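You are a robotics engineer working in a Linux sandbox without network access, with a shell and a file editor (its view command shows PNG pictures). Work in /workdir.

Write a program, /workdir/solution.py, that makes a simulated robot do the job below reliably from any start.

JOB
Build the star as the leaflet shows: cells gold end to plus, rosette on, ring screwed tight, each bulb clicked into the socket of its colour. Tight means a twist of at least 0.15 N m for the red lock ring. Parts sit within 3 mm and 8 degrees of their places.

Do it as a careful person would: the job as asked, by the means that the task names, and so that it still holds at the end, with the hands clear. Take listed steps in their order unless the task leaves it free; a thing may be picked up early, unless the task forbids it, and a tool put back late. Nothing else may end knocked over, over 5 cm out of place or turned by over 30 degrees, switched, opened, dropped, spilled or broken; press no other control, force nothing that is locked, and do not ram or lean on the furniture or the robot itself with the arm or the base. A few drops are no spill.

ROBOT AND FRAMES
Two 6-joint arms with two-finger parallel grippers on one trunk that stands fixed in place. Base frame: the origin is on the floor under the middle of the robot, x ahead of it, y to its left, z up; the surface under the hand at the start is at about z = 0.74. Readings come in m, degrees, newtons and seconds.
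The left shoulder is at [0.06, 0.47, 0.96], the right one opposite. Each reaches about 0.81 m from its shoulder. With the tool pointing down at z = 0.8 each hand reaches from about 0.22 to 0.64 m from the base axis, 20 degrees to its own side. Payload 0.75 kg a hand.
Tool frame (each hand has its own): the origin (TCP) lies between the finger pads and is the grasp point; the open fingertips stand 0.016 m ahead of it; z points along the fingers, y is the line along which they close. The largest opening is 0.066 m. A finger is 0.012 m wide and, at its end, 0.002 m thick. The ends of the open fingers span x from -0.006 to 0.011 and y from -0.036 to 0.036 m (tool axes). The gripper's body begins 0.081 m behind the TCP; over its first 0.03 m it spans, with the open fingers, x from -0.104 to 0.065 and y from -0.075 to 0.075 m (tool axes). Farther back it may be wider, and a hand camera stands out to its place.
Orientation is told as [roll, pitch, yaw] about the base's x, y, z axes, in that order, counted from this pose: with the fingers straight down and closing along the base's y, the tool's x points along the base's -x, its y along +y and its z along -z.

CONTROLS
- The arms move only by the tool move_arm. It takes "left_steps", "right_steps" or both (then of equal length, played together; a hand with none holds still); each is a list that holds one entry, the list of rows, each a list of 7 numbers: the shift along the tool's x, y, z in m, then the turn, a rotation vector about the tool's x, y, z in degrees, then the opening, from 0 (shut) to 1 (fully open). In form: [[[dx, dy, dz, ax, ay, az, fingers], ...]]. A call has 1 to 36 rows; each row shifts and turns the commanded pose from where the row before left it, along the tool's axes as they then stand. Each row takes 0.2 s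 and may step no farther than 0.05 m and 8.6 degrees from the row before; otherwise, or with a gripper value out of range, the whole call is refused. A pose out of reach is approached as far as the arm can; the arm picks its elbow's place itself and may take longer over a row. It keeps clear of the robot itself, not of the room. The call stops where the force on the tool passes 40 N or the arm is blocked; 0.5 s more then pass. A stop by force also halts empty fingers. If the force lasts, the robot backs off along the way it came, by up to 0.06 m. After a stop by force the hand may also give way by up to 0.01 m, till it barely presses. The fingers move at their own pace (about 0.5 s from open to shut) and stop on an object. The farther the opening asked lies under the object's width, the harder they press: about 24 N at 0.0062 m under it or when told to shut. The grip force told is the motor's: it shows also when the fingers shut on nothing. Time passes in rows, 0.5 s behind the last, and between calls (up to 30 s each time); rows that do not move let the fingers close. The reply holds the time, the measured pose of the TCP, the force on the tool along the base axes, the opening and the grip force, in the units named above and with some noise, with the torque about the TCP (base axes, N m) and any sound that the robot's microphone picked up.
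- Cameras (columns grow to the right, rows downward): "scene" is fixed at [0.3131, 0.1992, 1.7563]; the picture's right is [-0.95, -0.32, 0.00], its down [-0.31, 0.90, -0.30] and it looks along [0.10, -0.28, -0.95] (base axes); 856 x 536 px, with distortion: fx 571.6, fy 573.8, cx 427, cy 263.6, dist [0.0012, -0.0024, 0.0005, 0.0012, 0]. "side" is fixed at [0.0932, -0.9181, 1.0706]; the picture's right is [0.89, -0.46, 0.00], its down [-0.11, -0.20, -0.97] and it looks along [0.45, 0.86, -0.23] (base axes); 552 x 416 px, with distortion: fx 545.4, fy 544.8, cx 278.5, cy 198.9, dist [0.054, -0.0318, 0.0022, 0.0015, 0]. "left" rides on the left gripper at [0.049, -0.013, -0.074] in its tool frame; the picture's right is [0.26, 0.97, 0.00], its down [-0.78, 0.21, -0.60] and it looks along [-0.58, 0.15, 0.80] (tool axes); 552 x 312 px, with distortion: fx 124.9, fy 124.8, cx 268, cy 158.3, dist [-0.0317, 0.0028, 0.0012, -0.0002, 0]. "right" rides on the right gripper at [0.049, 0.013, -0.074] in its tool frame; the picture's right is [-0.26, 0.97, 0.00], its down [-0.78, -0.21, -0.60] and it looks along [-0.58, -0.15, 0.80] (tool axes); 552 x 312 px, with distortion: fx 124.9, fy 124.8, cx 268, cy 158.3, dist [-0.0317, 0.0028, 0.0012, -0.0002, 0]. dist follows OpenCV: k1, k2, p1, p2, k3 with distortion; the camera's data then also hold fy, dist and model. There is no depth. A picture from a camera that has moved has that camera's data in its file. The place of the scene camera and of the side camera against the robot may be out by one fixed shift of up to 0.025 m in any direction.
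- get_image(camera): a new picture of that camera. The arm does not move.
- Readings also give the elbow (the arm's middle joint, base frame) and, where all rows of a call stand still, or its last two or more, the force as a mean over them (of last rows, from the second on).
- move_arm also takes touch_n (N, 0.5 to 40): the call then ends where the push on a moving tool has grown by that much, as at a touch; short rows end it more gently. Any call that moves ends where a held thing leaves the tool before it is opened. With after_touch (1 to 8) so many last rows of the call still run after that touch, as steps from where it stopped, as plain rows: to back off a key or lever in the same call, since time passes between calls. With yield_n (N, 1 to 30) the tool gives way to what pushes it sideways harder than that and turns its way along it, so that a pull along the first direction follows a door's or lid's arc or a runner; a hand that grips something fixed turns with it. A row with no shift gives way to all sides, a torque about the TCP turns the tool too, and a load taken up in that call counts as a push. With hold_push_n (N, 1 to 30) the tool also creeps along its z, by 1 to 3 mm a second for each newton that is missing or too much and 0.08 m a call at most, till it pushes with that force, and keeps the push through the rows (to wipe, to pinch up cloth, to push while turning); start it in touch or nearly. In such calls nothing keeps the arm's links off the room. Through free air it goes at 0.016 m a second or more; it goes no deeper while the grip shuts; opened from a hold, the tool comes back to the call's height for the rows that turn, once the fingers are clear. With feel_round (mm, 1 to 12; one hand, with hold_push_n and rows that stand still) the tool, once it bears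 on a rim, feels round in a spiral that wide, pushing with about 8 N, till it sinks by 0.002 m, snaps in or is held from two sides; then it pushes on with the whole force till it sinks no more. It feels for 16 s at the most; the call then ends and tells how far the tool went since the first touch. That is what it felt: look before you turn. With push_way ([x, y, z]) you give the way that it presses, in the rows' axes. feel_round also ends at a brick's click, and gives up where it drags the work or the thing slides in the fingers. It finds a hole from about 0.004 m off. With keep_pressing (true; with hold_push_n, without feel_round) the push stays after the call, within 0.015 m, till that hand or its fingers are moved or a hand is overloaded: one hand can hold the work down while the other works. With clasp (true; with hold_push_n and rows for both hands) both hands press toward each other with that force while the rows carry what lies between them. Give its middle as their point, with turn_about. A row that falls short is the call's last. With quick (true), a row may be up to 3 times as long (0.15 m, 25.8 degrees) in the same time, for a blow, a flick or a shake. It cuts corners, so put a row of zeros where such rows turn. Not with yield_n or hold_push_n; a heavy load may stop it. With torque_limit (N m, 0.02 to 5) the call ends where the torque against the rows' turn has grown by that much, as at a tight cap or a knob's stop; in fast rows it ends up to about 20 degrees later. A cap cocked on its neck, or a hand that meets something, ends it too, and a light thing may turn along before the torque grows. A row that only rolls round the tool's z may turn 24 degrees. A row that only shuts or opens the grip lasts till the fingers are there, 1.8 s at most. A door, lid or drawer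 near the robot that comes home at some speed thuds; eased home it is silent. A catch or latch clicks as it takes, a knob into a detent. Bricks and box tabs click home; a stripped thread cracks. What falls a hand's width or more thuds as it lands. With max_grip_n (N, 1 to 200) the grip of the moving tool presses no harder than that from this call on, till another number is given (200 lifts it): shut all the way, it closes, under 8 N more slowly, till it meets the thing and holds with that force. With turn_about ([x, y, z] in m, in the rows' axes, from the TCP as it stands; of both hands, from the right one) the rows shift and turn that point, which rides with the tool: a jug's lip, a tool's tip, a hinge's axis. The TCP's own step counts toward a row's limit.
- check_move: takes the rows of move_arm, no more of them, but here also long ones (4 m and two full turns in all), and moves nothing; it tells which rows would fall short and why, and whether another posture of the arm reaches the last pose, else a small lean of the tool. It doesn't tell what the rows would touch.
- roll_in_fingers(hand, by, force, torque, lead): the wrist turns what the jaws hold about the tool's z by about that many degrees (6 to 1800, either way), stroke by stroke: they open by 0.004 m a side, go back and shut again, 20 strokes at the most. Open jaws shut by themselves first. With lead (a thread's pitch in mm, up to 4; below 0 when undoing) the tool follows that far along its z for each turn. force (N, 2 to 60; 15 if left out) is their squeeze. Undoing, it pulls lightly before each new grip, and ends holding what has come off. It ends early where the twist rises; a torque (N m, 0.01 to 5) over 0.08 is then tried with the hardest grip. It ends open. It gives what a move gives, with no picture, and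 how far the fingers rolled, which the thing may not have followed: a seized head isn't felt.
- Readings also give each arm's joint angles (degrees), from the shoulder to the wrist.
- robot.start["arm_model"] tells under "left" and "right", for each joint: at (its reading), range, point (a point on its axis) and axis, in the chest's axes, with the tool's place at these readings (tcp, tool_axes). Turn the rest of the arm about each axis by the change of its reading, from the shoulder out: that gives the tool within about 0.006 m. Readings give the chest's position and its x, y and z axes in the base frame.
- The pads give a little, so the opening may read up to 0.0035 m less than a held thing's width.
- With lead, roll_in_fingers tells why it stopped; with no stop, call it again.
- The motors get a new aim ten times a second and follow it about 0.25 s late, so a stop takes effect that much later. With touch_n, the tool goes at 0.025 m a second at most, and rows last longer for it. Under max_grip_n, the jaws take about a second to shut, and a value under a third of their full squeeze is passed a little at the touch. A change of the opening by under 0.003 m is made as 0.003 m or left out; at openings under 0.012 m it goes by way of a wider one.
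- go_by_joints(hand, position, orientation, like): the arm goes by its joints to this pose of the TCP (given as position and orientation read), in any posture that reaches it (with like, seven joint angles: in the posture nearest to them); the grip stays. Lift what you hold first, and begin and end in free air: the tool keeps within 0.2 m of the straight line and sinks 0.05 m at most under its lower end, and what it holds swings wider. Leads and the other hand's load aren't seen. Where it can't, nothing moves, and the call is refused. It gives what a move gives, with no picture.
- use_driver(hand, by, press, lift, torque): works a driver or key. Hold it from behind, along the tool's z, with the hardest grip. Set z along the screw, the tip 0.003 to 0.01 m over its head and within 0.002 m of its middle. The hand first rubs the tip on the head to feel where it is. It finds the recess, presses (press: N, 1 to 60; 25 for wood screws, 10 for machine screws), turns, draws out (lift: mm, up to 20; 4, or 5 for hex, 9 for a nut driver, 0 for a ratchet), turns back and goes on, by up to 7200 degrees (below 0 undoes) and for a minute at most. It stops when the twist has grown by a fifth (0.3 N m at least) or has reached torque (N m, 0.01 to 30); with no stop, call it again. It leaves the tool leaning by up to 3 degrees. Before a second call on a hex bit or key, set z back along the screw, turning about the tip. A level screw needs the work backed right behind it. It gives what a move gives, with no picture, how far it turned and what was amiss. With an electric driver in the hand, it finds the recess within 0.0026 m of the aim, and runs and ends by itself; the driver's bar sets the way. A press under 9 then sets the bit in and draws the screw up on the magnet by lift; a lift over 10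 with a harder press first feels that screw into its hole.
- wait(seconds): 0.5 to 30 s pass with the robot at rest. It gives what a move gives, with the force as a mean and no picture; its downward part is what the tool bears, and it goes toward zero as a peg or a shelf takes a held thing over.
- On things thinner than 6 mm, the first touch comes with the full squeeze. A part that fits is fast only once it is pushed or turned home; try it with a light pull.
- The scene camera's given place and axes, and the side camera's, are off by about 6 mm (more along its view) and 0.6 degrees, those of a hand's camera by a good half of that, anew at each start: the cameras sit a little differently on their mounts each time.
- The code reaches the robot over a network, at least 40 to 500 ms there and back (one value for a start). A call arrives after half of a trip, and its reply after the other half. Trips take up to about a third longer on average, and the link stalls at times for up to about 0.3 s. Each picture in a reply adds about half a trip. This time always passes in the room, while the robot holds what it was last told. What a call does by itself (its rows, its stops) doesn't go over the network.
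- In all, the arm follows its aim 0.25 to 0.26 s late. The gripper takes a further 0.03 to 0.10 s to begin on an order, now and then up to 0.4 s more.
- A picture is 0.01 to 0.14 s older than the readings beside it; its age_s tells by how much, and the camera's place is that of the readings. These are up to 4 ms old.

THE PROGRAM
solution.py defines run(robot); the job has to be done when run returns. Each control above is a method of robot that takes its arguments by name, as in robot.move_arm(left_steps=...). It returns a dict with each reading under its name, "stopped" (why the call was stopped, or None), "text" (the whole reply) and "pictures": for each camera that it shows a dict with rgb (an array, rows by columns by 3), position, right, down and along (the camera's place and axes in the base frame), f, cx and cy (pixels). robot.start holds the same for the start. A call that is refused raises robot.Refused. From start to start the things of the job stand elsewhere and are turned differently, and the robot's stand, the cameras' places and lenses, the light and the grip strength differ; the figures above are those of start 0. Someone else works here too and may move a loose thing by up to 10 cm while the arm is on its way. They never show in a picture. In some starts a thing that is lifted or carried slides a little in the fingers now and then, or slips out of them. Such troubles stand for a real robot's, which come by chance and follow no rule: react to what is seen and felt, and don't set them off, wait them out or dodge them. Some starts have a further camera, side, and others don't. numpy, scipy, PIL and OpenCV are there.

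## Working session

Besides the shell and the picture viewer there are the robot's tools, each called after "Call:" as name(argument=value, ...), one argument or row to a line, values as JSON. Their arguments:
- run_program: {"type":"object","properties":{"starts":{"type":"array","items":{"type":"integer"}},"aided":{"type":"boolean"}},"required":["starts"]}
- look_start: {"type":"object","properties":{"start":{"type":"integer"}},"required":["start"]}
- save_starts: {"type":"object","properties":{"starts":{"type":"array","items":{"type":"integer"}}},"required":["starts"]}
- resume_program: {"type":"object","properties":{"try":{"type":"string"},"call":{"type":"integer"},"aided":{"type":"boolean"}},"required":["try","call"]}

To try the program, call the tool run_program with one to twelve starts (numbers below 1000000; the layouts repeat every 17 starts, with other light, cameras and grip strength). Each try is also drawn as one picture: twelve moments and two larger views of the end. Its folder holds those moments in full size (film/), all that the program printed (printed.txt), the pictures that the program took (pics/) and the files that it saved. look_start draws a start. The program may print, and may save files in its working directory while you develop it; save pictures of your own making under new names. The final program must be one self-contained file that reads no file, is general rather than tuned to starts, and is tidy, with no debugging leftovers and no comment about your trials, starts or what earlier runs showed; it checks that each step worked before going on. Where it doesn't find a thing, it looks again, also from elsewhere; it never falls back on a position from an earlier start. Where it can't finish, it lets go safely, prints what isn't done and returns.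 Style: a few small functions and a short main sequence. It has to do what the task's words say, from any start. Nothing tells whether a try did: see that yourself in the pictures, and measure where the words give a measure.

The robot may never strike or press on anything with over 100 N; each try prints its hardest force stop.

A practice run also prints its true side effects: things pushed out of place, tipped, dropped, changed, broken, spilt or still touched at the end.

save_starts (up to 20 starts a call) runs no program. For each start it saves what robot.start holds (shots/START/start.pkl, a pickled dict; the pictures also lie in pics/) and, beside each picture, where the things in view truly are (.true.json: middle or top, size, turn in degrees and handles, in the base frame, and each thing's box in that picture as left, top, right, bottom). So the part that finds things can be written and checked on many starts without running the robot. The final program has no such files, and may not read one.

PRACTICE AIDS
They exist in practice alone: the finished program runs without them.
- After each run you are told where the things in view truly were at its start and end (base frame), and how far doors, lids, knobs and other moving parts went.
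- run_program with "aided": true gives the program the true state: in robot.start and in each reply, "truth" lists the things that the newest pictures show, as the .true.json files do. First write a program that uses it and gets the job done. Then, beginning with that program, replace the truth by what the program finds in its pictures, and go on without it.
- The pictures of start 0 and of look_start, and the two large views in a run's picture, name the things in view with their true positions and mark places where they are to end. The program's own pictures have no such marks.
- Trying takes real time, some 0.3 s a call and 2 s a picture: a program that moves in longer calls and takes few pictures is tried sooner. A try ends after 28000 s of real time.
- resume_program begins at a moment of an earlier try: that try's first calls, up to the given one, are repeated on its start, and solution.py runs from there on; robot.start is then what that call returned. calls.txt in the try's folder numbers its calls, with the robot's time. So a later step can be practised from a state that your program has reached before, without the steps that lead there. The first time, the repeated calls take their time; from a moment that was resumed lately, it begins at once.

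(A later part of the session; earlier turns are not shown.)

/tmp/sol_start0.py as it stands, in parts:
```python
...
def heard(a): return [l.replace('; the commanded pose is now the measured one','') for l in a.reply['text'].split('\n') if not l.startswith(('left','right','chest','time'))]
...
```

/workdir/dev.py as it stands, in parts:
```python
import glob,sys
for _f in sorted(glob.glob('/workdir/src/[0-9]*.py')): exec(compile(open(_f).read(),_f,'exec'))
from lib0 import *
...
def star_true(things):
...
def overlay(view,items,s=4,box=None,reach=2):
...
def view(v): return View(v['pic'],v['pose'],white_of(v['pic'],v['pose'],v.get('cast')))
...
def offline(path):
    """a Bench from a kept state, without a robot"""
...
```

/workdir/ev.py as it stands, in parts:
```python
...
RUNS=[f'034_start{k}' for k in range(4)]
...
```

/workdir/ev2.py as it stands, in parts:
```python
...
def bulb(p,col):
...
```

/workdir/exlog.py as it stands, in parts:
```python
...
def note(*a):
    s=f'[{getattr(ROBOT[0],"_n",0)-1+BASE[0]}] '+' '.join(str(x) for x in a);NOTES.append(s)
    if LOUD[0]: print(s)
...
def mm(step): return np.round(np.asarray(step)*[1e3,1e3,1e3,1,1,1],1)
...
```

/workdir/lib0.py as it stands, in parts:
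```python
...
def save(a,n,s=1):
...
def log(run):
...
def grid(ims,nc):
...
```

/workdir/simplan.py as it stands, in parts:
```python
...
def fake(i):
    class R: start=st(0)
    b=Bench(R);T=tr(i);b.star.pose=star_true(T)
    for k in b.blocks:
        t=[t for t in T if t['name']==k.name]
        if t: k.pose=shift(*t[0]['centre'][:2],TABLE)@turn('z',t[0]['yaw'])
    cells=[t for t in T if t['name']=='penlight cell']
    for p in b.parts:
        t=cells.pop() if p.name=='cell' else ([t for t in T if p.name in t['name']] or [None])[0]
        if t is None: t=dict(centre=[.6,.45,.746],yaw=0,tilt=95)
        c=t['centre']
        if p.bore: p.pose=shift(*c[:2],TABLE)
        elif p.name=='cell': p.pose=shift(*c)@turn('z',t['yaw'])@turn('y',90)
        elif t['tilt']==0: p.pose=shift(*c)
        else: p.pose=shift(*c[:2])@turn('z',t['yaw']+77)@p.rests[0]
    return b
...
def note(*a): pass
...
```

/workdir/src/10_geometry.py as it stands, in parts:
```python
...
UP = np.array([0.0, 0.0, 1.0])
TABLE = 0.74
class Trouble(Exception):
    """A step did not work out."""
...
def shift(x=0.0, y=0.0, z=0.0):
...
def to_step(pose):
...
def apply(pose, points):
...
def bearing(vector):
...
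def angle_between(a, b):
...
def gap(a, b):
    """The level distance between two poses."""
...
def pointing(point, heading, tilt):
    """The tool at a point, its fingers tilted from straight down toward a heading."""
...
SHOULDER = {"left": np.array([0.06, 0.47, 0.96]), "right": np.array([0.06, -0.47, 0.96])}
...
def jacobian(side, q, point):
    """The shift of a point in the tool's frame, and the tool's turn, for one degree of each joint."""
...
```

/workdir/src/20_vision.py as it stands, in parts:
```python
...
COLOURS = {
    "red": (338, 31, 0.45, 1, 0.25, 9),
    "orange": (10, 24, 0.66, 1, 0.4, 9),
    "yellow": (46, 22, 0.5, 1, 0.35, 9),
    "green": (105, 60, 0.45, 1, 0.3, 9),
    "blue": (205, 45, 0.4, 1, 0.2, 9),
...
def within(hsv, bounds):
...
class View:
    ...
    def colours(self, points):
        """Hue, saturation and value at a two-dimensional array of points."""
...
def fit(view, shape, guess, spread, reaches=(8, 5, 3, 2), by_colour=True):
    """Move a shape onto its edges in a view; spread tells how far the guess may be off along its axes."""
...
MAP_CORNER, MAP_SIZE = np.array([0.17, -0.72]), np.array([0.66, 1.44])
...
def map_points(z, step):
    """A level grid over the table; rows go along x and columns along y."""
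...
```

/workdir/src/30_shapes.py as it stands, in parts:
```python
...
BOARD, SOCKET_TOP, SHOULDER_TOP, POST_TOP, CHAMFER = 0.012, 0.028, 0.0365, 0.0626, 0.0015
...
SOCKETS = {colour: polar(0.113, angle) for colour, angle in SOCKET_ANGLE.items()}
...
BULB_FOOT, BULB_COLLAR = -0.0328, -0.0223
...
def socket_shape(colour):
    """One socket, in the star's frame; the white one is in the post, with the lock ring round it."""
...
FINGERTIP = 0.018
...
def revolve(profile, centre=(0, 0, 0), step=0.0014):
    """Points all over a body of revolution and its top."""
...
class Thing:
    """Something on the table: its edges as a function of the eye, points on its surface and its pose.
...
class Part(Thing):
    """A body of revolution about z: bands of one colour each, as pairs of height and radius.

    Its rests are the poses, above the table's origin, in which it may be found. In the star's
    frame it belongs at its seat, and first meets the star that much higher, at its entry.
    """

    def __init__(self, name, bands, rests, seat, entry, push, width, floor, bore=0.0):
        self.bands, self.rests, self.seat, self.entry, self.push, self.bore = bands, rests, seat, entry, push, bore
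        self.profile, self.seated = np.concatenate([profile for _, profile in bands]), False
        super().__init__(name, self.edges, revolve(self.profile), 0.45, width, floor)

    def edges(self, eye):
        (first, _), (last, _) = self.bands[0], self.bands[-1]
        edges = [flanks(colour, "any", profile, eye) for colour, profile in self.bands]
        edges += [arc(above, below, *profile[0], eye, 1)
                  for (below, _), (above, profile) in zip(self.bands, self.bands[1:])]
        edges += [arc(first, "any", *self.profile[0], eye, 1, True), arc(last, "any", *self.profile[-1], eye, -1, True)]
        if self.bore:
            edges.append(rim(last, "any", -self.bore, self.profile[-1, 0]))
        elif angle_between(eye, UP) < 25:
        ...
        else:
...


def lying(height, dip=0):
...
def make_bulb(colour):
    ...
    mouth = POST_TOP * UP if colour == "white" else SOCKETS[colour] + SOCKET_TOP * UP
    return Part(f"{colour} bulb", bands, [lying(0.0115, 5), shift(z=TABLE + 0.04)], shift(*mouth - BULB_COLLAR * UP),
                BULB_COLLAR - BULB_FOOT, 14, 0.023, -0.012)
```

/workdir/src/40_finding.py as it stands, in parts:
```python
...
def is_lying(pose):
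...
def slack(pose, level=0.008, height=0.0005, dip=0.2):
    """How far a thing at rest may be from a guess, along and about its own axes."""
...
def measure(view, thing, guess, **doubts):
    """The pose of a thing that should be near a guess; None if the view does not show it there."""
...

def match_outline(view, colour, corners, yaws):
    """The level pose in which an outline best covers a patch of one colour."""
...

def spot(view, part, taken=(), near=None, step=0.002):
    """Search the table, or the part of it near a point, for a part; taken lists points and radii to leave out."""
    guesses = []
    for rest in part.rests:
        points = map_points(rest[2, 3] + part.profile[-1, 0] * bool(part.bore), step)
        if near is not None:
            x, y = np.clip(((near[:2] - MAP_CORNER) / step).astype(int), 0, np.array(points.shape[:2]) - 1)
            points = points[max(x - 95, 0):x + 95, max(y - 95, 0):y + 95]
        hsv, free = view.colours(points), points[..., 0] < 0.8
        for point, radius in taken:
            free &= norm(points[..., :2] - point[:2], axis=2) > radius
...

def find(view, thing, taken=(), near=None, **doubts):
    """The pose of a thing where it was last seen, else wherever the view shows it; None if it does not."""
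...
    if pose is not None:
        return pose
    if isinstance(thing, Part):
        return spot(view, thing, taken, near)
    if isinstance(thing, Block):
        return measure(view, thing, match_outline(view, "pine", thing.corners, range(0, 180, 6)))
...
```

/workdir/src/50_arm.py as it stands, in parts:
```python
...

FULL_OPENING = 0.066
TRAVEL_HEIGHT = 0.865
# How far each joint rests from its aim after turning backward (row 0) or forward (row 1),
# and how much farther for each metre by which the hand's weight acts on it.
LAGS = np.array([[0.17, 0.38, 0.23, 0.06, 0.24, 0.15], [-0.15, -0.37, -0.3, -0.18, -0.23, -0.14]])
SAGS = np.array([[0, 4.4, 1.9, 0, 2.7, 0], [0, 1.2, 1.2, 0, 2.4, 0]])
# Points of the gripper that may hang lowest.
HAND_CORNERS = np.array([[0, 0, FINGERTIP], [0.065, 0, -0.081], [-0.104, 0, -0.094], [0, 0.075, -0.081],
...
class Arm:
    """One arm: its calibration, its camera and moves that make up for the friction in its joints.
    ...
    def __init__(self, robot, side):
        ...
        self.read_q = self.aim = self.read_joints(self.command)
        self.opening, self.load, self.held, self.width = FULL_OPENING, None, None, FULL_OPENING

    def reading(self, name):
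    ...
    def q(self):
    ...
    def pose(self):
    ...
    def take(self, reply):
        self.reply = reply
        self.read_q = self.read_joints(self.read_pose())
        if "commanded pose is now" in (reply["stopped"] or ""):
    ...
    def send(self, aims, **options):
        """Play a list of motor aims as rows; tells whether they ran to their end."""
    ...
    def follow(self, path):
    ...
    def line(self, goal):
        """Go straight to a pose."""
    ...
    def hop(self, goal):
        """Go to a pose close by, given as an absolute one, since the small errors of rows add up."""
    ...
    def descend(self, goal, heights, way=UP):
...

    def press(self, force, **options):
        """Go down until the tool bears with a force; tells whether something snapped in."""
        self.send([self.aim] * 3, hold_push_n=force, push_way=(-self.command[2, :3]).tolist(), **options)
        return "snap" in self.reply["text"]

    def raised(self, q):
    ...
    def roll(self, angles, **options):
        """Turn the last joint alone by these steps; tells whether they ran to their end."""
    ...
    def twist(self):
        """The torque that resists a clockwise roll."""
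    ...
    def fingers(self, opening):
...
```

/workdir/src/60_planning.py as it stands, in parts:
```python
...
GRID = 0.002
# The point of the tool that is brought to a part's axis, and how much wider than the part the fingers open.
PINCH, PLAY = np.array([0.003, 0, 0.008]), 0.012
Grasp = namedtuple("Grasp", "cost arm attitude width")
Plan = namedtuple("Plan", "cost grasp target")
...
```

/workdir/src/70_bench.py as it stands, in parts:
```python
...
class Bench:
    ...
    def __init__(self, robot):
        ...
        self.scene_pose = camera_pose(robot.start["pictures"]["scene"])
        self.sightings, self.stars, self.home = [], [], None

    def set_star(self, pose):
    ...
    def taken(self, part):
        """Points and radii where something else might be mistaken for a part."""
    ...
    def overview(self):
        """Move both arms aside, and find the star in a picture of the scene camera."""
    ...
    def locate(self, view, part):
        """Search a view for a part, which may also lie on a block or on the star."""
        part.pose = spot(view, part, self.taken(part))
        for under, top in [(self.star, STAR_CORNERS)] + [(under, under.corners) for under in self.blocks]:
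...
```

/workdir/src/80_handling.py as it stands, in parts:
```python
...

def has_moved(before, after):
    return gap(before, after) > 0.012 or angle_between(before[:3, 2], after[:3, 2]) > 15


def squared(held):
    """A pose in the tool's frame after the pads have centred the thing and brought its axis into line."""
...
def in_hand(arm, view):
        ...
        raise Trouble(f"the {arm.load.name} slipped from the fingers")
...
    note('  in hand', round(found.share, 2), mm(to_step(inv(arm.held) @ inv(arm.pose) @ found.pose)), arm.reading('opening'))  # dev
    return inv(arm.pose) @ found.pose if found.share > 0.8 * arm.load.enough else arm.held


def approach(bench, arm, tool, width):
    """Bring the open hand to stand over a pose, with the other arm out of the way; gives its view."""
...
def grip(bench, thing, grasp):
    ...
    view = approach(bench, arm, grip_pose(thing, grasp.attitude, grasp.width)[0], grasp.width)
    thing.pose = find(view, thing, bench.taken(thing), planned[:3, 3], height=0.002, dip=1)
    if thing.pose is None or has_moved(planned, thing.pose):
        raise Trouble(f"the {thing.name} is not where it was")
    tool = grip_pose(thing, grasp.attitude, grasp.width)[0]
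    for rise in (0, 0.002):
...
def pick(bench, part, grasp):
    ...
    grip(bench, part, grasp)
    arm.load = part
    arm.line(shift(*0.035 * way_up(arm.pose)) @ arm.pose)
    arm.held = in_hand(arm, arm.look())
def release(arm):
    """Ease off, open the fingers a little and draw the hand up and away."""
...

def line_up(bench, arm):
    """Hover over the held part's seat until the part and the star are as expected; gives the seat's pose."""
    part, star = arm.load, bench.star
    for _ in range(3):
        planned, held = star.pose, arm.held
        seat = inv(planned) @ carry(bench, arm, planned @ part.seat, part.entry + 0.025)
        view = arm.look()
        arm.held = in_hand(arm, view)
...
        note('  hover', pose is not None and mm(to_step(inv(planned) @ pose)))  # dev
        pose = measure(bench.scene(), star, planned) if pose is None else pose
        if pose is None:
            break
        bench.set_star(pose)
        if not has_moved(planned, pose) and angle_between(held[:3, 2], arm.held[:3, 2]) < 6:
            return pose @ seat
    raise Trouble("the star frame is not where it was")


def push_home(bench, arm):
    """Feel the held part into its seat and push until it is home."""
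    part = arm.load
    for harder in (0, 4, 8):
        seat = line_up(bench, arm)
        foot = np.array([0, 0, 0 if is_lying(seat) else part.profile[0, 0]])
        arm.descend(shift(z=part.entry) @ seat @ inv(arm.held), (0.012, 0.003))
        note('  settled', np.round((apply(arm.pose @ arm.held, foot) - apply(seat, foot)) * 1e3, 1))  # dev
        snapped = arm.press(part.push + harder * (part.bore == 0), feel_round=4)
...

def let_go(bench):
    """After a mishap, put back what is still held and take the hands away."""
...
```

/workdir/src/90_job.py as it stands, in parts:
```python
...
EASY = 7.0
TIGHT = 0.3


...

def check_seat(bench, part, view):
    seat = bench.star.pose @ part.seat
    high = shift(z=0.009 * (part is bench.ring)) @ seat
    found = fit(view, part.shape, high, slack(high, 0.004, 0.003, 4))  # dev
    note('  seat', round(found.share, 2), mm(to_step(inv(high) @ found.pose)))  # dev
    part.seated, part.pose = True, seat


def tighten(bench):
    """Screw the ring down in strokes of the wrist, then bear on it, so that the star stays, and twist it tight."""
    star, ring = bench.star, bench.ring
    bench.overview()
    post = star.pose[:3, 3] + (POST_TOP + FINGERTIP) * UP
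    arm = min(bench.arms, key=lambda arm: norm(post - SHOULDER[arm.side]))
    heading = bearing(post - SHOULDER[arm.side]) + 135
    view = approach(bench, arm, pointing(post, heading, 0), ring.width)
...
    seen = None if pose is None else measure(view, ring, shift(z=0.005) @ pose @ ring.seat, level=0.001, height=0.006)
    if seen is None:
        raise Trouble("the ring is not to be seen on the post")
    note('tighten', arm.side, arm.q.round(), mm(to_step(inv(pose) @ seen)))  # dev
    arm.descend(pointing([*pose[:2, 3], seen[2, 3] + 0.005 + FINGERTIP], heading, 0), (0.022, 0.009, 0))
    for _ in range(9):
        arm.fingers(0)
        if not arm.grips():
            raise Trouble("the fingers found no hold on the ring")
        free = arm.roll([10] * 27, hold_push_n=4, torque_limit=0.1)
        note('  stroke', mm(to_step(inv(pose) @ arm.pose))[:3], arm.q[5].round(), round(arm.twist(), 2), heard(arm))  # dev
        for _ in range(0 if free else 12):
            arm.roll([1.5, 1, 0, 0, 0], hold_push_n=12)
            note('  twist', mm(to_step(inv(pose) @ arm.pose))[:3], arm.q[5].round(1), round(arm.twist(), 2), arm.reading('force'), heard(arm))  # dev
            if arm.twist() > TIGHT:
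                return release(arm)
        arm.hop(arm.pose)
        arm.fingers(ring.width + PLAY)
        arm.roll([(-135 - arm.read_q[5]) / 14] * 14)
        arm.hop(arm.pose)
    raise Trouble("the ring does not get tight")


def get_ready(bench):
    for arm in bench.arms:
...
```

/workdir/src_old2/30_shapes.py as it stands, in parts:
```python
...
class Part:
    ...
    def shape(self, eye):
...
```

View /workdir/v/a.png

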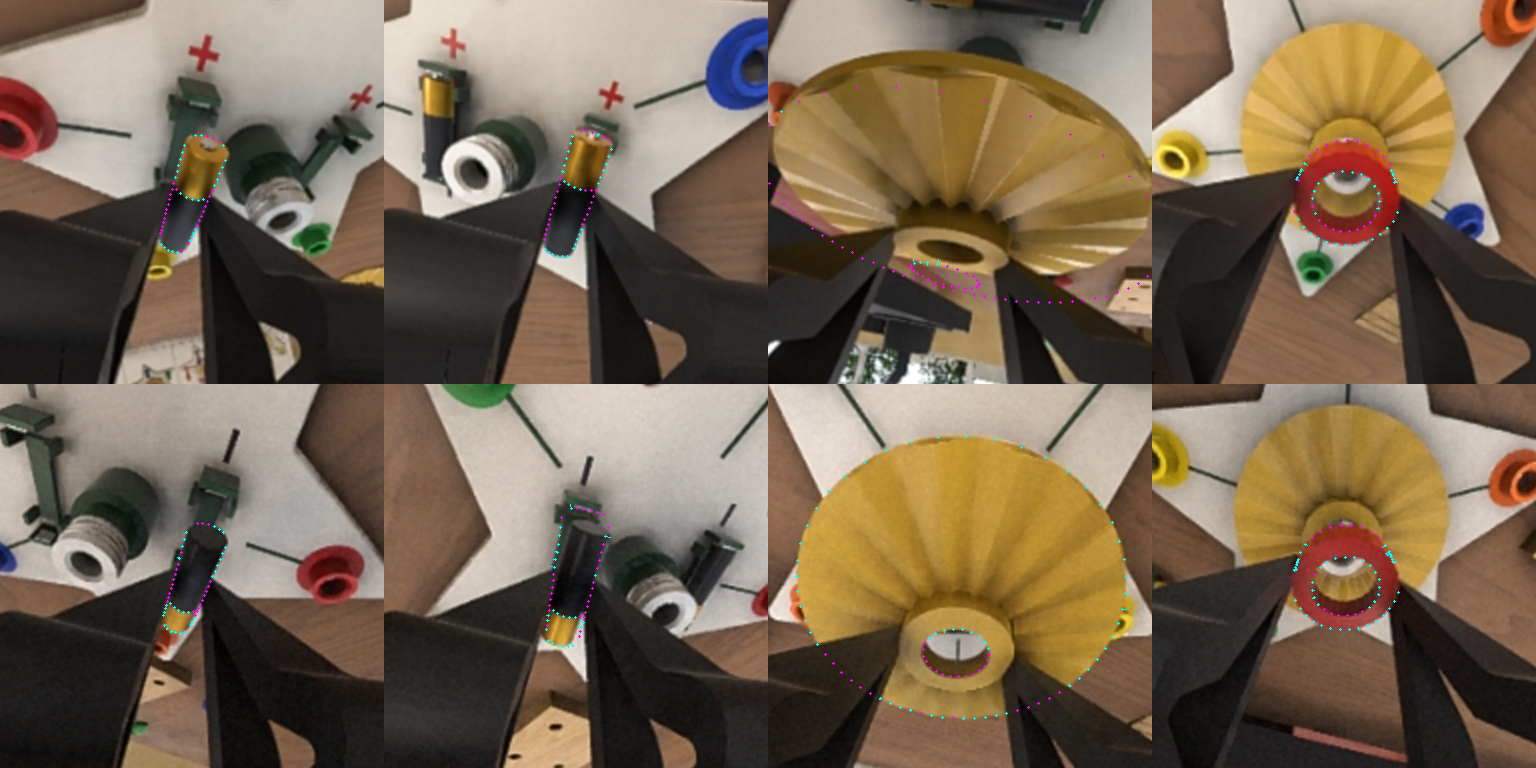

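```bash
cd /workdir && cat > t.py <<'E'
from ev import *
seen=set();rows=[];ims=[]
for r in RUNS:
  L=log(r);sc=None
  for v in L['views']:
    if v['h']=='scene': sc=v;continue
    if v['by']!='approach' or not v['tag'].endswith('bulb'): continue
    nm=v['tag'].split(' ',1)[1];t=[t for t in v['truth'] if t['name']==nm][0];key=(r,nm,tuple(t['centre']),round(v['tool'][2,2],1))
    if key in seen: continue
    seen.add(key);b=make_bulb(nm.split()[0]);g=spot(view(sc),b,near=np.array(t['centre']),taken=[(apply(star_true(sc['truth']),c),.018) for c in SOCKETS.values()])
    if g is None: print('not in scene',r,v['call']);continue
    V=view(v);f=fit(V,b.shape,g,slack(g,height=.002,dip=1))
    p=max((fit(V,b.shape,shift(*d*g[:3,2])@f.pose,slack(g,height=.002,dip=7),(6,4,3,2,2),False) for d in (0,.003,-.003)),key=lambda f:f.count)
    eye=apply(inv(g),V.pose[:3,3])
    print(r[-1],v['call'],nm[:3],'eye %3.0f class %.2f blind %.2f tilt %.1f %d'%(angle_between(eye,UP),f.share,p.share,angle_between(p.pose[:3,2],UP),t['tilt']),((f.pose-g)[:3,3]*1e3).round(1),((p.pose-g)[:3,3]*1e3).round(1))
    if f.share<.5 or abs(angle_between(eye,UP)-90)>40: ims.append(overlay(V,[(b.shape,p.pose)],4,(64,90)))
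save(grid(ims[:12],6),'a')
E
time python3 t.py
```

```text
0 246 whi eye  89 class 0.69 blind 0.89 tilt 93.5 95 [-3.4  2.1 -0.1] [-3.4  2.2 -0.1]
0 266 gre eye  44 class 0.52 blind 0.98 tilt 95.7 95 [-0.6  1.1 -0.7] [-0.6  1.1 -0.7]
0 274 gre eye  93 class 0.94 blind 0.98 tilt 94.8 95 [-0.9  1.1  0.5] [-0.9  1.2  0.6]
0 295 blu eye  87 class 0.91 blind 0.95 tilt 96.3 95 [-1.6  1.9  0. ] [-1.6  1.9 -0.2]
0 316 yel eye  97 class 0.88 blind 0.91 tilt 93.5 95 [-3.4  0.9 -0.2] [-3.4  1.  -0.7]
0 334 yel eye  44 class 0.31 blind 0.96 tilt 83.3 84 [-3.6  1.4 -0.6] [-5.8  0.9  1.3]
0 382 ora eye 100 class 0.81 blind 0.92 tilt 95.4 95 [-3.2  0.1 -0.4] [-3.3  0.1 -0.5]
0 400 ora eye  86 class 0.69 blind 0.92 tilt 81.1 84 [-5.8  0.5  1. ] [-6.   0.6  0.4]
0 429 red eye  90 class 0.88 blind 0.97 tilt 93.0 95 [-1.5  1.2 -0.5] [-1.5  1.2 -0.8]
1 243 whi eye  55 class 0.03 blind 0.62 tilt 5.0 84 [-1.5 -0.3 -0. ] [-1.2 -1.   0.9]
1 251 whi eye  88 class 0.67 blind 0.92 tilt 83.7 84 [0.8 1.6 1.8] [0.8 1.7 1.8]
1 279 red eye  89 class 0.78 blind 0.92 tilt 94.9 95 [-1.9  0.9 -1.5] [-2.   0.9 -2.2]
1 322 red eye  89 class 0.66 blind 0.95 tilt 86.0 84 [-1.9 -0.3 -0.5] [-2.  -0.3 -1. ]
1 350 red eye  32 class 0.13 blind 0.71 tilt 0.8 122 [-3.2  3.3 -0.7] [-4.3  3.3  1.8]
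1 358 red eye  71 class 0.00 blind 0.58 tilt 6.1 122 [ 0. -0.  0.] [ 0.2 -3.4 -3.9]
1 382 yel eye  88 class 0.81 blind 0.91 tilt 92.1 95 [-3.6  1.  -1.3] [-3.7  1.1 -1.7]
1 411 ora eye 118 class 0.52 blind 0.95 tilt 83.6 84 [-1.  -1.   0.7] [-2.  -0.5  1.6]
1 430 ora eye  89 class 0.72 blind 0.95 tilt 83.0 84 [-0.9 -1.2  2.3] [-1.1 -1.5  1.9]
1 478 ora eye  44 class 0.40 blind 0.96 tilt 82.9 84 [-1.6 -1.  -0.4] [-1.4 -3.5  1.8]
1 518 gre eye  74 class 0.82 blind 0.94 tilt 94.0 95 [-3.6  0.9 -2.9] [-3.5  0.5 -3.8]
1 536 gre eye  88 class 0.80 blind 0.89 tilt 95.8 95 [-4.3  2.6 -3.1] [-4.1  2.9 -4.3]
1 580 gre eye  89 class 0.67 blind 0.84 tilt 87.4 84 [-4.7  2.  -0.7] [-5.   2.4 -1.8]
2 201 whi eye  92 class 0.75 blind 0.86 tilt 91.0 95 [-2.1  2.9  1.8] [-2.   2.9  1.8]
2 223 gre eye  92 class 0.77 blind 0.91 tilt 93.9 95 [-1.7  2.8  0.9] [-1.7  2.8  0.9]
2 244 blu eye  88 class 0.86 blind 0.95 tilt 93.1 95 [0.9 1.5 0.4] [1.  1.6 0.3]
2 265 yel eye  85 class 0.76 blind 0.90 tilt 88.1 95 [-1.7  3.7  1.6] [-1.5  3.6  1.8]
2 283 yel eye  40 class 0.33 blind 0.91 tilt 83.7 84 [-1.8  6.8  1.8] [-4.7  5.4  3.9]
2 331 ora eye  92 class 0.70 blind 0.88 tilt 92.2 95 [-1.   2.8  0.3] [-0.9  2.7  0.4]
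2 352 red eye  92 class 0.73 blind 0.88 tilt 94.0 95 [-1.3  4.4 -0.3] [-1.2  4.3 -0.6]
3 202 whi eye 126 class 0.65 blind 0.92 tilt 95.5 95 [-2.4  1.3 -1.3] [-2.5  1.3 -1.4]
3 220 whi eye  43 class 0.22 blind 0.92 tilt 83.2 84 [-0.4  4.3 -0.3] [-3.5 -2.3  0.1]
real	0m17.688s
user	0m17.512s
sys	0m0.392s
```

```bash
cd /workdir && cat > mv.py <<'E'
"""mv.py RUN...: movements of things between pictures that the program did not handle then"""
import sys,re,pickle,numpy as np
for run in sys.argv[1:]:
    L=pickle.load(open(f'runs/{run}/log.pkl','rb'));base=L.get('base',0)
    grips=[(int(m[1]),m[2]) for l in open(f'runs/{run}/notes.txt') for m in [re.match(r'\[(\d+)\] grip (.*?) (left|right)',l)] if m]
    last={};out=[]
    for n,cam,T,_ in L['truth']:
        n+=base-1;cur=([g for c,g in grips if c<=n] or ['-'])[-1]
        cells=[t for t in T or [] if t['name']=='penlight cell']
        for t in T or []:
            k=t['name'];c=np.array(t['centre'])
            if k=='penlight cell':
                if len(cells)<2: continue
                ks=[x for x in('cellA','cellB') if x in last]
                if len(ks)<2: k='cellA' if t is cells[0] else 'cellB'
                else:
                    a,b=(np.array(x['centre']) for x in cells);A,B=last['cellA'][1],last['cellB'][1]
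                    if t is cells[0]: straight=min(np.linalg.norm(a-A),np.linalg.norm(b-B))<=min(np.linalg.norm(a-B),np.linalg.norm(b-A))
                    k=('cellA','cellB')[(t is cells[1])==straight]
            star=[x for x in T if x['name']=='star frame']
            on=star and k!='star frame' and np.linalg.norm(c[:2]-star[0]['centre'][:2])<.14 and c[2]>.762
            if k in last:
                d=np.linalg.norm(c-last[k][1])*1e3;prev=([g for c_,g in grips if c_<=last[k][0]] or ['-'])[-1]
                mine=any(g in t['name'] for g in(cur,prev)) and not(cam=='scene' and last[k][2]=='scene')
                if d>(6 if k=='star frame' else 2.5) and not mine and not on: out.append(f"{last[k][0]}-{n} {k} {d:.0f}mm (at {cur})")
            last[k]=n,c,cam
    print(run,'; '.join(out))
E
python3 mv.py 034_start{0,1,2,3}; python3 nv.py 034_start1 520 612 | grep -v "in hand" | head -40
```

```text
[521] down [2.4 4. 1.2 1.6 -0.1 -0.] [-1.4 -0.1 -1.5]
[524] carry 0.0 [490. -440. 751.5]
[533] plan green bulb 4.3
[533] grip green bulb right (0, -40, -10) 0.023 3.1
[539] down [3. -3.3 4. -0.1 0. 0.] [-1.4 0.2 -1.2]
[542] carry 1.1 [302.6 43.5 787.9]
[545] hover False
[548] settled [-0.5 -1.7 13.2]
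[549] pressed [0. 4. 3.6] [[0.0002, 0.0017, -0.0099]', 'stops so far: 1, the hardest at 40 N', 'sank']
[550] carry 1.1 [302.5 43.3 787.9]
[552] hover False
[555] settled [-0.2 -1.6 12.5]
[556] pressed [-0.1 4.7 3.2] [[0.001, 0.0016, -0.0073]', 'stops so far: 1, the hardest at 40 N', 'sank']
[557] carry 1.1 [304.3 46.8 787.9]
[559] hover False
[562] settled [-1. -0.7 13.2]
[563] pressed [0.5 5.9 2.8] [[0.0017, 0.0039, -0.0075]', 'stops so far: 1, the hardest at 40 N', 'sank']
[564] TROUBLE the green bulb did not go into its seat
[564] carry 2.6 [492.1 -441.6 749.]
[577] plan green bulb 4.3
[577] grip green bulb right (0, -40, -10) 0.023 3.2
[583] down [-1.2 -3.1 4.3 4.8 -0.4 0.] [-1.8 -0.1 -1.5]
[586] carry 1.0 [309. 59.7 787.5]
[590] hover False
[593] settled [-0.9 -1.2 13.7]
[594] pressed [-1.6 7.8 8.3] [[-0.0022, 0.0055, -0.0057]', 'stops so far: 1, the hardest at 40 N']
[595] carry 1.0 [308.9 59.7 787.5]
[597] hover False
[600] settled [-0.8 -1.3 12.4]
[601] pressed [-1.3 1. -3.3] [[-0.0003, -0.001, -0.0114]', 'stops so far: 1, the hardest at 40 N', 'sank']
[602] carry 1.0 [309. 59.7 787.6]
[604] hover False
[607] settled [-0.7 -0.9 12.8]
[608] pressed [1. 3.2 -8.7] [[0.0017, 0.0001, -0.0135]', 'heard: snap', 'stops so far: 1, the hardest at 40 N', 'sank']
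[612] seat 0.25 [-3.2 1.7 2.9 -1.1 -0.6 0.]
[612] ===== 13 install blue bulb t 1054.7 1497.4Traceback (most recent call last):
  File "/workdir/mv.py", line 19, in <module>
    k=('cellA','cellB')[(t is cells[1])==straight]
      ~~~~~~~~~~~~~~~~~^^^^^^^^^^^^^^^^^^^^^^^^^^^
TypeError: tuple indices must be integers or slices, not numpy.bool
```

```bash
cd /workdir && sed -i 's/\[(t is cells\[1\])==straight\]/[int((t is cells[1])==straight)]/' mv.py && python3 mv.py 034_start{0,1,2,3}
python3 - <<'E'
def sub(p,*pairs):
    p='/workdir/src/'+p;s=open(p).read()
    for a,b in pairs:
        assert a in s,(p,a);s=s.replace(a,b)
    open(p,'w').write(s)
sub('30_shapes.py',
('''    Its rests are the poses, above the table's origin, in which it may be found. In the star's
    frame it belongs at its seat, and first meets the star that much higher, at its entry.
    """

    def __init__(self, name, bands, rests, seat, entry, push, width, floor, bore=0.0):
        self.bands, self.rests, self.seat, self.entry, self.push, self.bore = bands, rests, seat, entry, push, bore
        self.profile, self.seated = np.concatenate([profile for _, profile in bands]), False
''','''    Its rests are the poses, above the table's origin, in which it may be found, and it is laid down in
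    the first. In the star's frame it belongs at its seat, and first meets the star that much higher, at its entry.
    """

    def __init__(self, name, bands, rests, seat, entry, push, width, floor, bore=0.0):
        self.bands, self.rests, self.seat, self.entry, self.push, self.bore = bands, rests, seat, entry, push, bore
        self.profile, self.seated, self.socket = np.concatenate([profile for _, profile in bands]), False, None
'''),
('''    return Part(f"{colour} bulb", bands, [lying(0.0115, 5), shift(z=TABLE + 0.04)], shift(*mouth - BULB_COLLAR * UP),
                BULB_COLLAR - BULB_FOOT, 14, 0.023, -0.012)''','''    bulb = Part(f"{colour} bulb", bands, [lying(0.0115, -6), lying(0.0115, 5), shift(z=TABLE + 0.04)],
                shift(*mouth - BULB_COLLAR * UP), BULB_COLLAR - BULB_FOOT, 14, 0.023, -0.012)
    bulb.socket = Thing("socket", socket_shape(colour), None, 0.5)
    return bulb'''))
sub('40_finding.py',
('''def match_outline(''','''def measure_closely(view, part, guess, spread):
    """The pose of a part in a close view, set on its sharpest edges whatever the light; None if it is not there."""
    rough = fit(view, part.shape, guess, spread, (12, 8, 5, 3, 2))
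    starts = [rough.pose] + [guess @ shift(z=along) for along in (0, 0.005, -0.005)]
    fine = max((fit(view, part.shape, start, spread, (10, 6, 4, 3, 2, 2), by_colour=False) for start in starts),
               key=lambda found: found.count)
    note('    close', part.name, round(rough.share, 2), round(fine.share, 2), mm(to_step(inv(guess) @ fine.pose)))  # dev
    return fine.pose if fine.share > 0.8 else rough.pose if rough.share > part.enough else None


def shows(view, part, pose):
    """Whether a view has the colour of a part's top band where a pose puts it."""
    colour, profile = part.bands[-1]
    return pose is not None and within(view.colours(apply(pose, revolve(profile)[None, ::5])), COLOURS[colour]).mean() > 0.3


def match_outline('''),
('''def spot(view, part, taken=(), near=None, step=0.002):
    """Search the table, or the part of it near a point, for a part; taken lists points and radii to leave out."""
    guesses = []
    for rest in part.rests:
        points = map_points(rest[2, 3] + part.profile[-1, 0] * bool(part.bore), step)
        if near is not None:
            x, y = np.clip(((near[:2] - MAP_CORNER) / step).astype(int), 0, np.array(points.shape[:2]) - 1)
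            points = points[max(x - 95, 0):x + 95, max(y - 95, 0):y + 95]
        hsv, free = view.colours(points), points[..., 0] < 0.8
''','''def spot(view, part, taken, holder, step=0.002):
    """Search the table for a part, leaving out some points and radii; a bulb can only stand in its holder."""
    guesses = []
    for rest in part.rests[-2:]:
        points = map_points(rest[2, 3] + part.profile[-1, 0] * bool(part.bore), step)
        hsv, free = view.colours(points), points[..., 0] < 0.8
        if part.socket and not is_lying(rest):
            free &= holder.pose is not None and np.all(np.abs(apply(inv(holder.pose), points)) < holder.corners[0] + UP, 2)
'''),
('''def find(view, thing, taken=(), near=None, **doubts):
    """The pose of a thing where it was last seen, else wherever the view shows it; None if it does not."""
    pose = measure(view, thing, thing.pose, **doubts)
    if pose is not None:
        return pose
    if isinstance(thing, Part):
        return spot(view, thing, taken, near)
''','''def find(view, thing, **doubts):
    """The pose of the star or a block where it was last seen, else wherever the view shows it; None if it does not."""
    pose = measure(view, thing, thing.pose, **doubts)
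    if pose is not None:
        return pose
'''))
sub('50_arm.py',
('''# Points of the gripper that may hang lowest.''','''# The stiffness of each joint, in N m for a degree.
STIFFNESS = np.array([0.75, 4.6, 4.0, 0.17, 0.65, 0.17])
# Points of the gripper that may hang lowest.'''),
('''        self.opening, self.load, self.held, self.width = FULL_OPENING, None, None, FULL_OPENING
''','''        self.opening, self.load, self.held, self.width, self.snapped = FULL_OPENING, None, None, FULL_OPENING, False
'''),
('''        self.reply = reply
''','''        self.reply, self.snapped = reply, self.snapped or "snap" in reply["text"]
'''),
('''    def press(self, force, **options):
        """Go down until the tool bears with a force; tells whether something snapped in."""
        self.send([self.aim] * 3, hold_push_n=force, push_way=(-self.command[2, :3]).tolist(), **options)
        return "snap" in self.reply["text"]
''','''    def give(self, force):
        """How far the soft joints yield when the tool bears straight down with a force."""
        return -force * np.degrees(jacobian(self.side, self.q, PINCH)[2]) / STIFFNESS

    def bear(self, force):
        """Press straight down on what the tool has met, without leaning on it sideways."""
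        self.follow([self.q + self.give(force * part) for part in np.linspace(0.1, 1, 7)])

    def feel_round(self):
        """Press lightly and search in a spiral for the hole."""
        way = jacobian(self.side, self.q, PINCH)[:3] @ self.give(1) @ self.command[:3, :3]
        self.send([self.aim] * 3, hold_push_n=8, push_way=(way / norm(way)).tolist(), feel_round=4)
        self.hop(self.pose)
'''),
('''FULL_OPENING = 0.066
''','''FULL_OPENING = 0.066
# The point of the tool that is brought to a part's axis, and how much wider than the part the fingers open.
PINCH, PLAY = np.array([0.003, 0, 0.008]), 0.012
'''))
sub('60_planning.py',
('''# The point of the tool that is brought to a part's axis, and how much wider than the part the fingers open.
PINCH, PLAY = np.array([0.003, 0, 0.008]), 0.012
''',''))
sub('70_bench.py',
('part.pose = spot(view, part, self.taken(part))','part.pose = spot(view, part, self.taken(part), self.blocks[0])'),
('self.sightings, self.stars, self.home = [], [], None','self.sightings, self.stars, self.home, self.tight = [], [], None, False'))
sub('80_handling.py',
('''    found = fit(view, arm.load.shape, arm.pose @ arm.held, (0.003, 0.003, 0.003, 5, 5, 5), (12, 8, 5, 3, 2))
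    note('  in hand', round(found.share, 2), mm(to_step(inv(arm.held) @ inv(arm.pose) @ found.pose)), arm.reading('opening'))  # dev
    return inv(arm.pose) @ found.pose if found.share > 0.8 * arm.load.enough else arm.held
''','''    swing = 10 if arm.load.socket else 4
    pose = measure_closely(view, arm.load, arm.pose @ arm.held, (0.003, 0.003, 0.003, swing, swing, 0.01))
    return arm.held if pose is None else inv(arm.pose) @ pose
'''),
('''    thing.pose = find(view, thing, bench.taken(thing), planned[:3, 3], height=0.002, dip=1)
    if thing.pose is None or has_moved(planned, thing.pose):
        raise Trouble(f"the {thing.name} is not where it was")
''','''    if thing is bench.star:
        pose = measure(view, thing, planned, height=0.002, dip=1)
    else:
        pose = measure_closely(view, thing, planned, slack(planned, height=0.002, dip=7 if thing.socket else 1))
        pose = pose if shows(view, thing, pose) else None
    if pose is None or gap(planned, pose) > 0.012:
        raise Trouble(f"the {thing.name} is not where it was")
    thing.pose = pose
'''),
('''def has_moved(before, after):
    return gap(before, after) > 0.012 or angle_between(before[:3, 2], after[:3, 2]) > 15


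''',''),
('''    arm.load = part
''','''    arm.load, arm.snapped = part, False
'''),
('''        pose = measure(view, star, planned, level=0.006, height=0.003, dip=0.5)
        note('  hover', pose is not None and mm(to_step(inv(planned) @ pose)))  # dev
''','''        pose = measure(view, part.socket or star, planned, level=0.006, height=0.003, dip=0.5)
        note('  hover', pose is not None and mm(to_step(inv(planned @ seat) @ pose @ seat)))  # dev
'''),
('''        if not has_moved(planned, pose) and angle_between(held[:3, 2], arm.held[:3, 2]) < 6:''',
'''        if gap(planned @ seat, pose @ seat) < 0.012 and angle_between(held[:3, 2], arm.held[:3, 2]) < 6:'''),
(open('/workdir/src/80_handling.py').read().split('def push_home')[1].split('def let_go')[0],'''(bench, arm):
    """Lower the held part into its seat, feeling for it if need be, and push until it is home."""
    part = arm.load
    for harder in (0, 5, 10):
        seat = line_up(bench, arm)

        def height():
            return (arm.pose @ arm.held - seat)[2, 3]

        def miss(): return np.round((apply(arm.pose @ arm.held, [0, 0, part.profile[0, 0] * (part.name != 'cell')]) - apply(seat, [0, 0, part.profile[0, 0] * (part.name != 'cell')])) * 1e3, 1), round(angle_between((arm.pose @ arm.held)[:3, 2], seat[:3, 2]), 1)  # dev
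        arm.descend(seat @ inv(arm.held), (part.entry + 0.012, part.entry + 0.003))
        note('  over', *miss())  # dev
        arm.hop(seat @ inv(arm.held))
        note('  in', *miss())  # dev
        if height() > part.entry / 2 + 0.001 and (harder or part.socket or part is bench.rosette):
            arm.feel_round()
            note('  felt', *miss())  # dev
        arm.bear(part.push + harder * (part.bore == 0))
        note('  pressed', *miss(), arm.snapped, arm.reading('force'))  # dev
        if arm.snapped or part.bore and height() < 0.012:
            return release(arm)
        arm.hop(arm.pose)
        arm.line(shift(z=0.02) @ arm.pose)
    raise Trouble(f"the {part.name} did not go into its seat")


'''))
sub('90_job.py',
(open('/workdir/src/90_job.py').read().split('def check_seat')[1].split('def get_ready')[0],'''(bench, part, view):
    """See that a part, once let go, sits on its seat; the ring may still ride high on its thread."""
    seat = bench.star.pose @ part.seat
    high = shift(z=0.009 * (part is bench.ring)) @ seat
    pose = measure_closely(view, part, high, slack(high, 0.004, 0.003, 4))
    note('  seat', pose is not None and mm(to_step(inv(high) @ pose)), shows(view, part, pose))  # dev
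    part.seated, part.pose = True, seat


def grip_ring(bench, arm, heading):
    """Measure the ring on the post and grip it with the fingertips clear of the rosette; gives its height."""
    star, ring = bench.star, bench.ring
    view = approach(bench, arm, pointing(star.pose[:3, 3] + (POST_TOP + FINGERTIP) * UP, heading, 0), ring.width)
    pose = measure(view, star, star.pose, level=0.006, height=0.003, dip=0.5)
    if pose is not None:
        bench.set_star(pose)
        pose = measure_closely(view, ring, shift(z=0.004) @ ring.pose, slack(ring.pose, level=0.001, height=0.006))
    if not shows(view, ring, pose):
        raise Trouble("the ring is not to be seen on the post")
    height = (pose - ring.pose)[2, 3]
    arm.descend(pointing(ring.pose[:3, 3] + (max(height, 0) + 0.006 + FINGERTIP) * UP, heading, 0), (0.022, 0.009, 0))
    arm.fingers(0)
    note('  ring', round(height * 1e3, 1), mm(to_step(inv(ring.pose) @ arm.pose))[:3], arm.reading('finger_force'))  # dev
    if not arm.grips():
        raise Trouble("the fingers found no hold on the ring")
    return height


def twist_tight(arm):
    """Bear on the ring, so that the star stays, and twist in small steps; tells whether it got tight."""
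    arm.bear(15)
    twists = []
    while len(twists) < 8 and not (len(twists) > 1 and min(twists[-2:]) > TIGHT):
        arm.roll([1.5, 1, 0, 0])
        twists.append(arm.twist())
    note('  twists', np.round(twists, 2), mm(to_step(arm.pose))[:3], arm.reading('force'), heard(arm))  # dev
    return min(twists[-2:]) > TIGHT


def tighten(bench):
    """Screw the ring down in strokes of the wrist until it is tight."""
    bench.overview()
    post = bench.star.pose[:3, 3]
    arm = min(bench.arms, key=lambda arm: norm(post - SHOULDER[arm.side]))
    for _ in range(9):
        height = grip_ring(bench, arm, bearing(post - SHOULDER[arm.side]) + 135)
        arm.bear(3)
        free = arm.roll([10] * 27, torque_limit=0.1)
        note('  stroke', mm(to_step(inv(bench.ring.pose) @ arm.pose))[:3], arm.q[5].round(), round(arm.twist(), 2), heard(arm))  # dev
        bench.tight = not free and twist_tight(arm) and height < 0.005
        release(arm)
        if bench.tight:
            return
        arm.roll([(-135 - arm.read_q[5]) / 14] * 14)
    raise Trouble("the ring does not get tight")


'''),
('TIGHT = 0.3\n','TIGHT = 0.35\n'))
E
grep -n "rests\[0\]" src/*.py simplan.py | cut -c1-120; sed -i 's/@p.rests\[0\]/@p.rests[1]/' simplan.py; sed -i 's/getattr(ROBOT/getattr(ROBOT/' exlog.py; python3 - <<'E'
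from dev import *
import dev
dev.note=lambda *a:None
b=offline('runs/034_start1/k9.pkl');L=log('034_start1')
v=[v for v in L['views'] if v['call']==276][0];V=view(v)
for p in b.bulbs[1:]:
    old=p.pose;b.locate(V,p);print(p.name,mm(to_step(inv(old)@p.pose)))
E
python3 mkres.py - exrun.py
```

```text
034_start0 193-243 star frame 24mm (at white bulb)
034_start1 208-240 star frame 14mm (at white bulb); 338-347 red bulb 55mm (at red bulb); 446-455 blue bulb 21mm (at orange bulb); 446-455 bulb holder 45mm (at orange bulb); 456-465 red bulb 4mm (at orange bulb); 553-559 red bulb 4mm (at green bulb); 560-567 red bulb 4mm (at green bulb)
034_start2 161-198 star frame 23mm (at white bulb)
034_start3 165-199 star frame 27mm (at white bulb)
src/60_planning.py:132:            rests += [(cost + abs(yaw) / 1500, shift(*point[:2]) @ turn("z", bearing(inward) + ya
src/60_planning.py:133:                      for yaw in ((0, 30, -30, 60, -60, 90, -90) if is_lying(part.rests[0]) else 
simplan.py:19:        else: p.pose=shift(*c[:2])@turn('z',t['yaw']+77)@p.rests[0]
orange bulb [  0.18   0.21   0.24   2.01  -1.13 -12.26]
red bulb [ 0.06  0.05  0.34 -0.68  0.05  0.  ]
yellow bulb [ 0.01 -0.06  0.2  -0.23  0.16  0.  ]
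green bulb [-0.06  0.24  0.18  0.18  0.02 -0.  ]
blue bulb [ 0.01  0.04  0.49  0.66  0.06 -0.  ]
```

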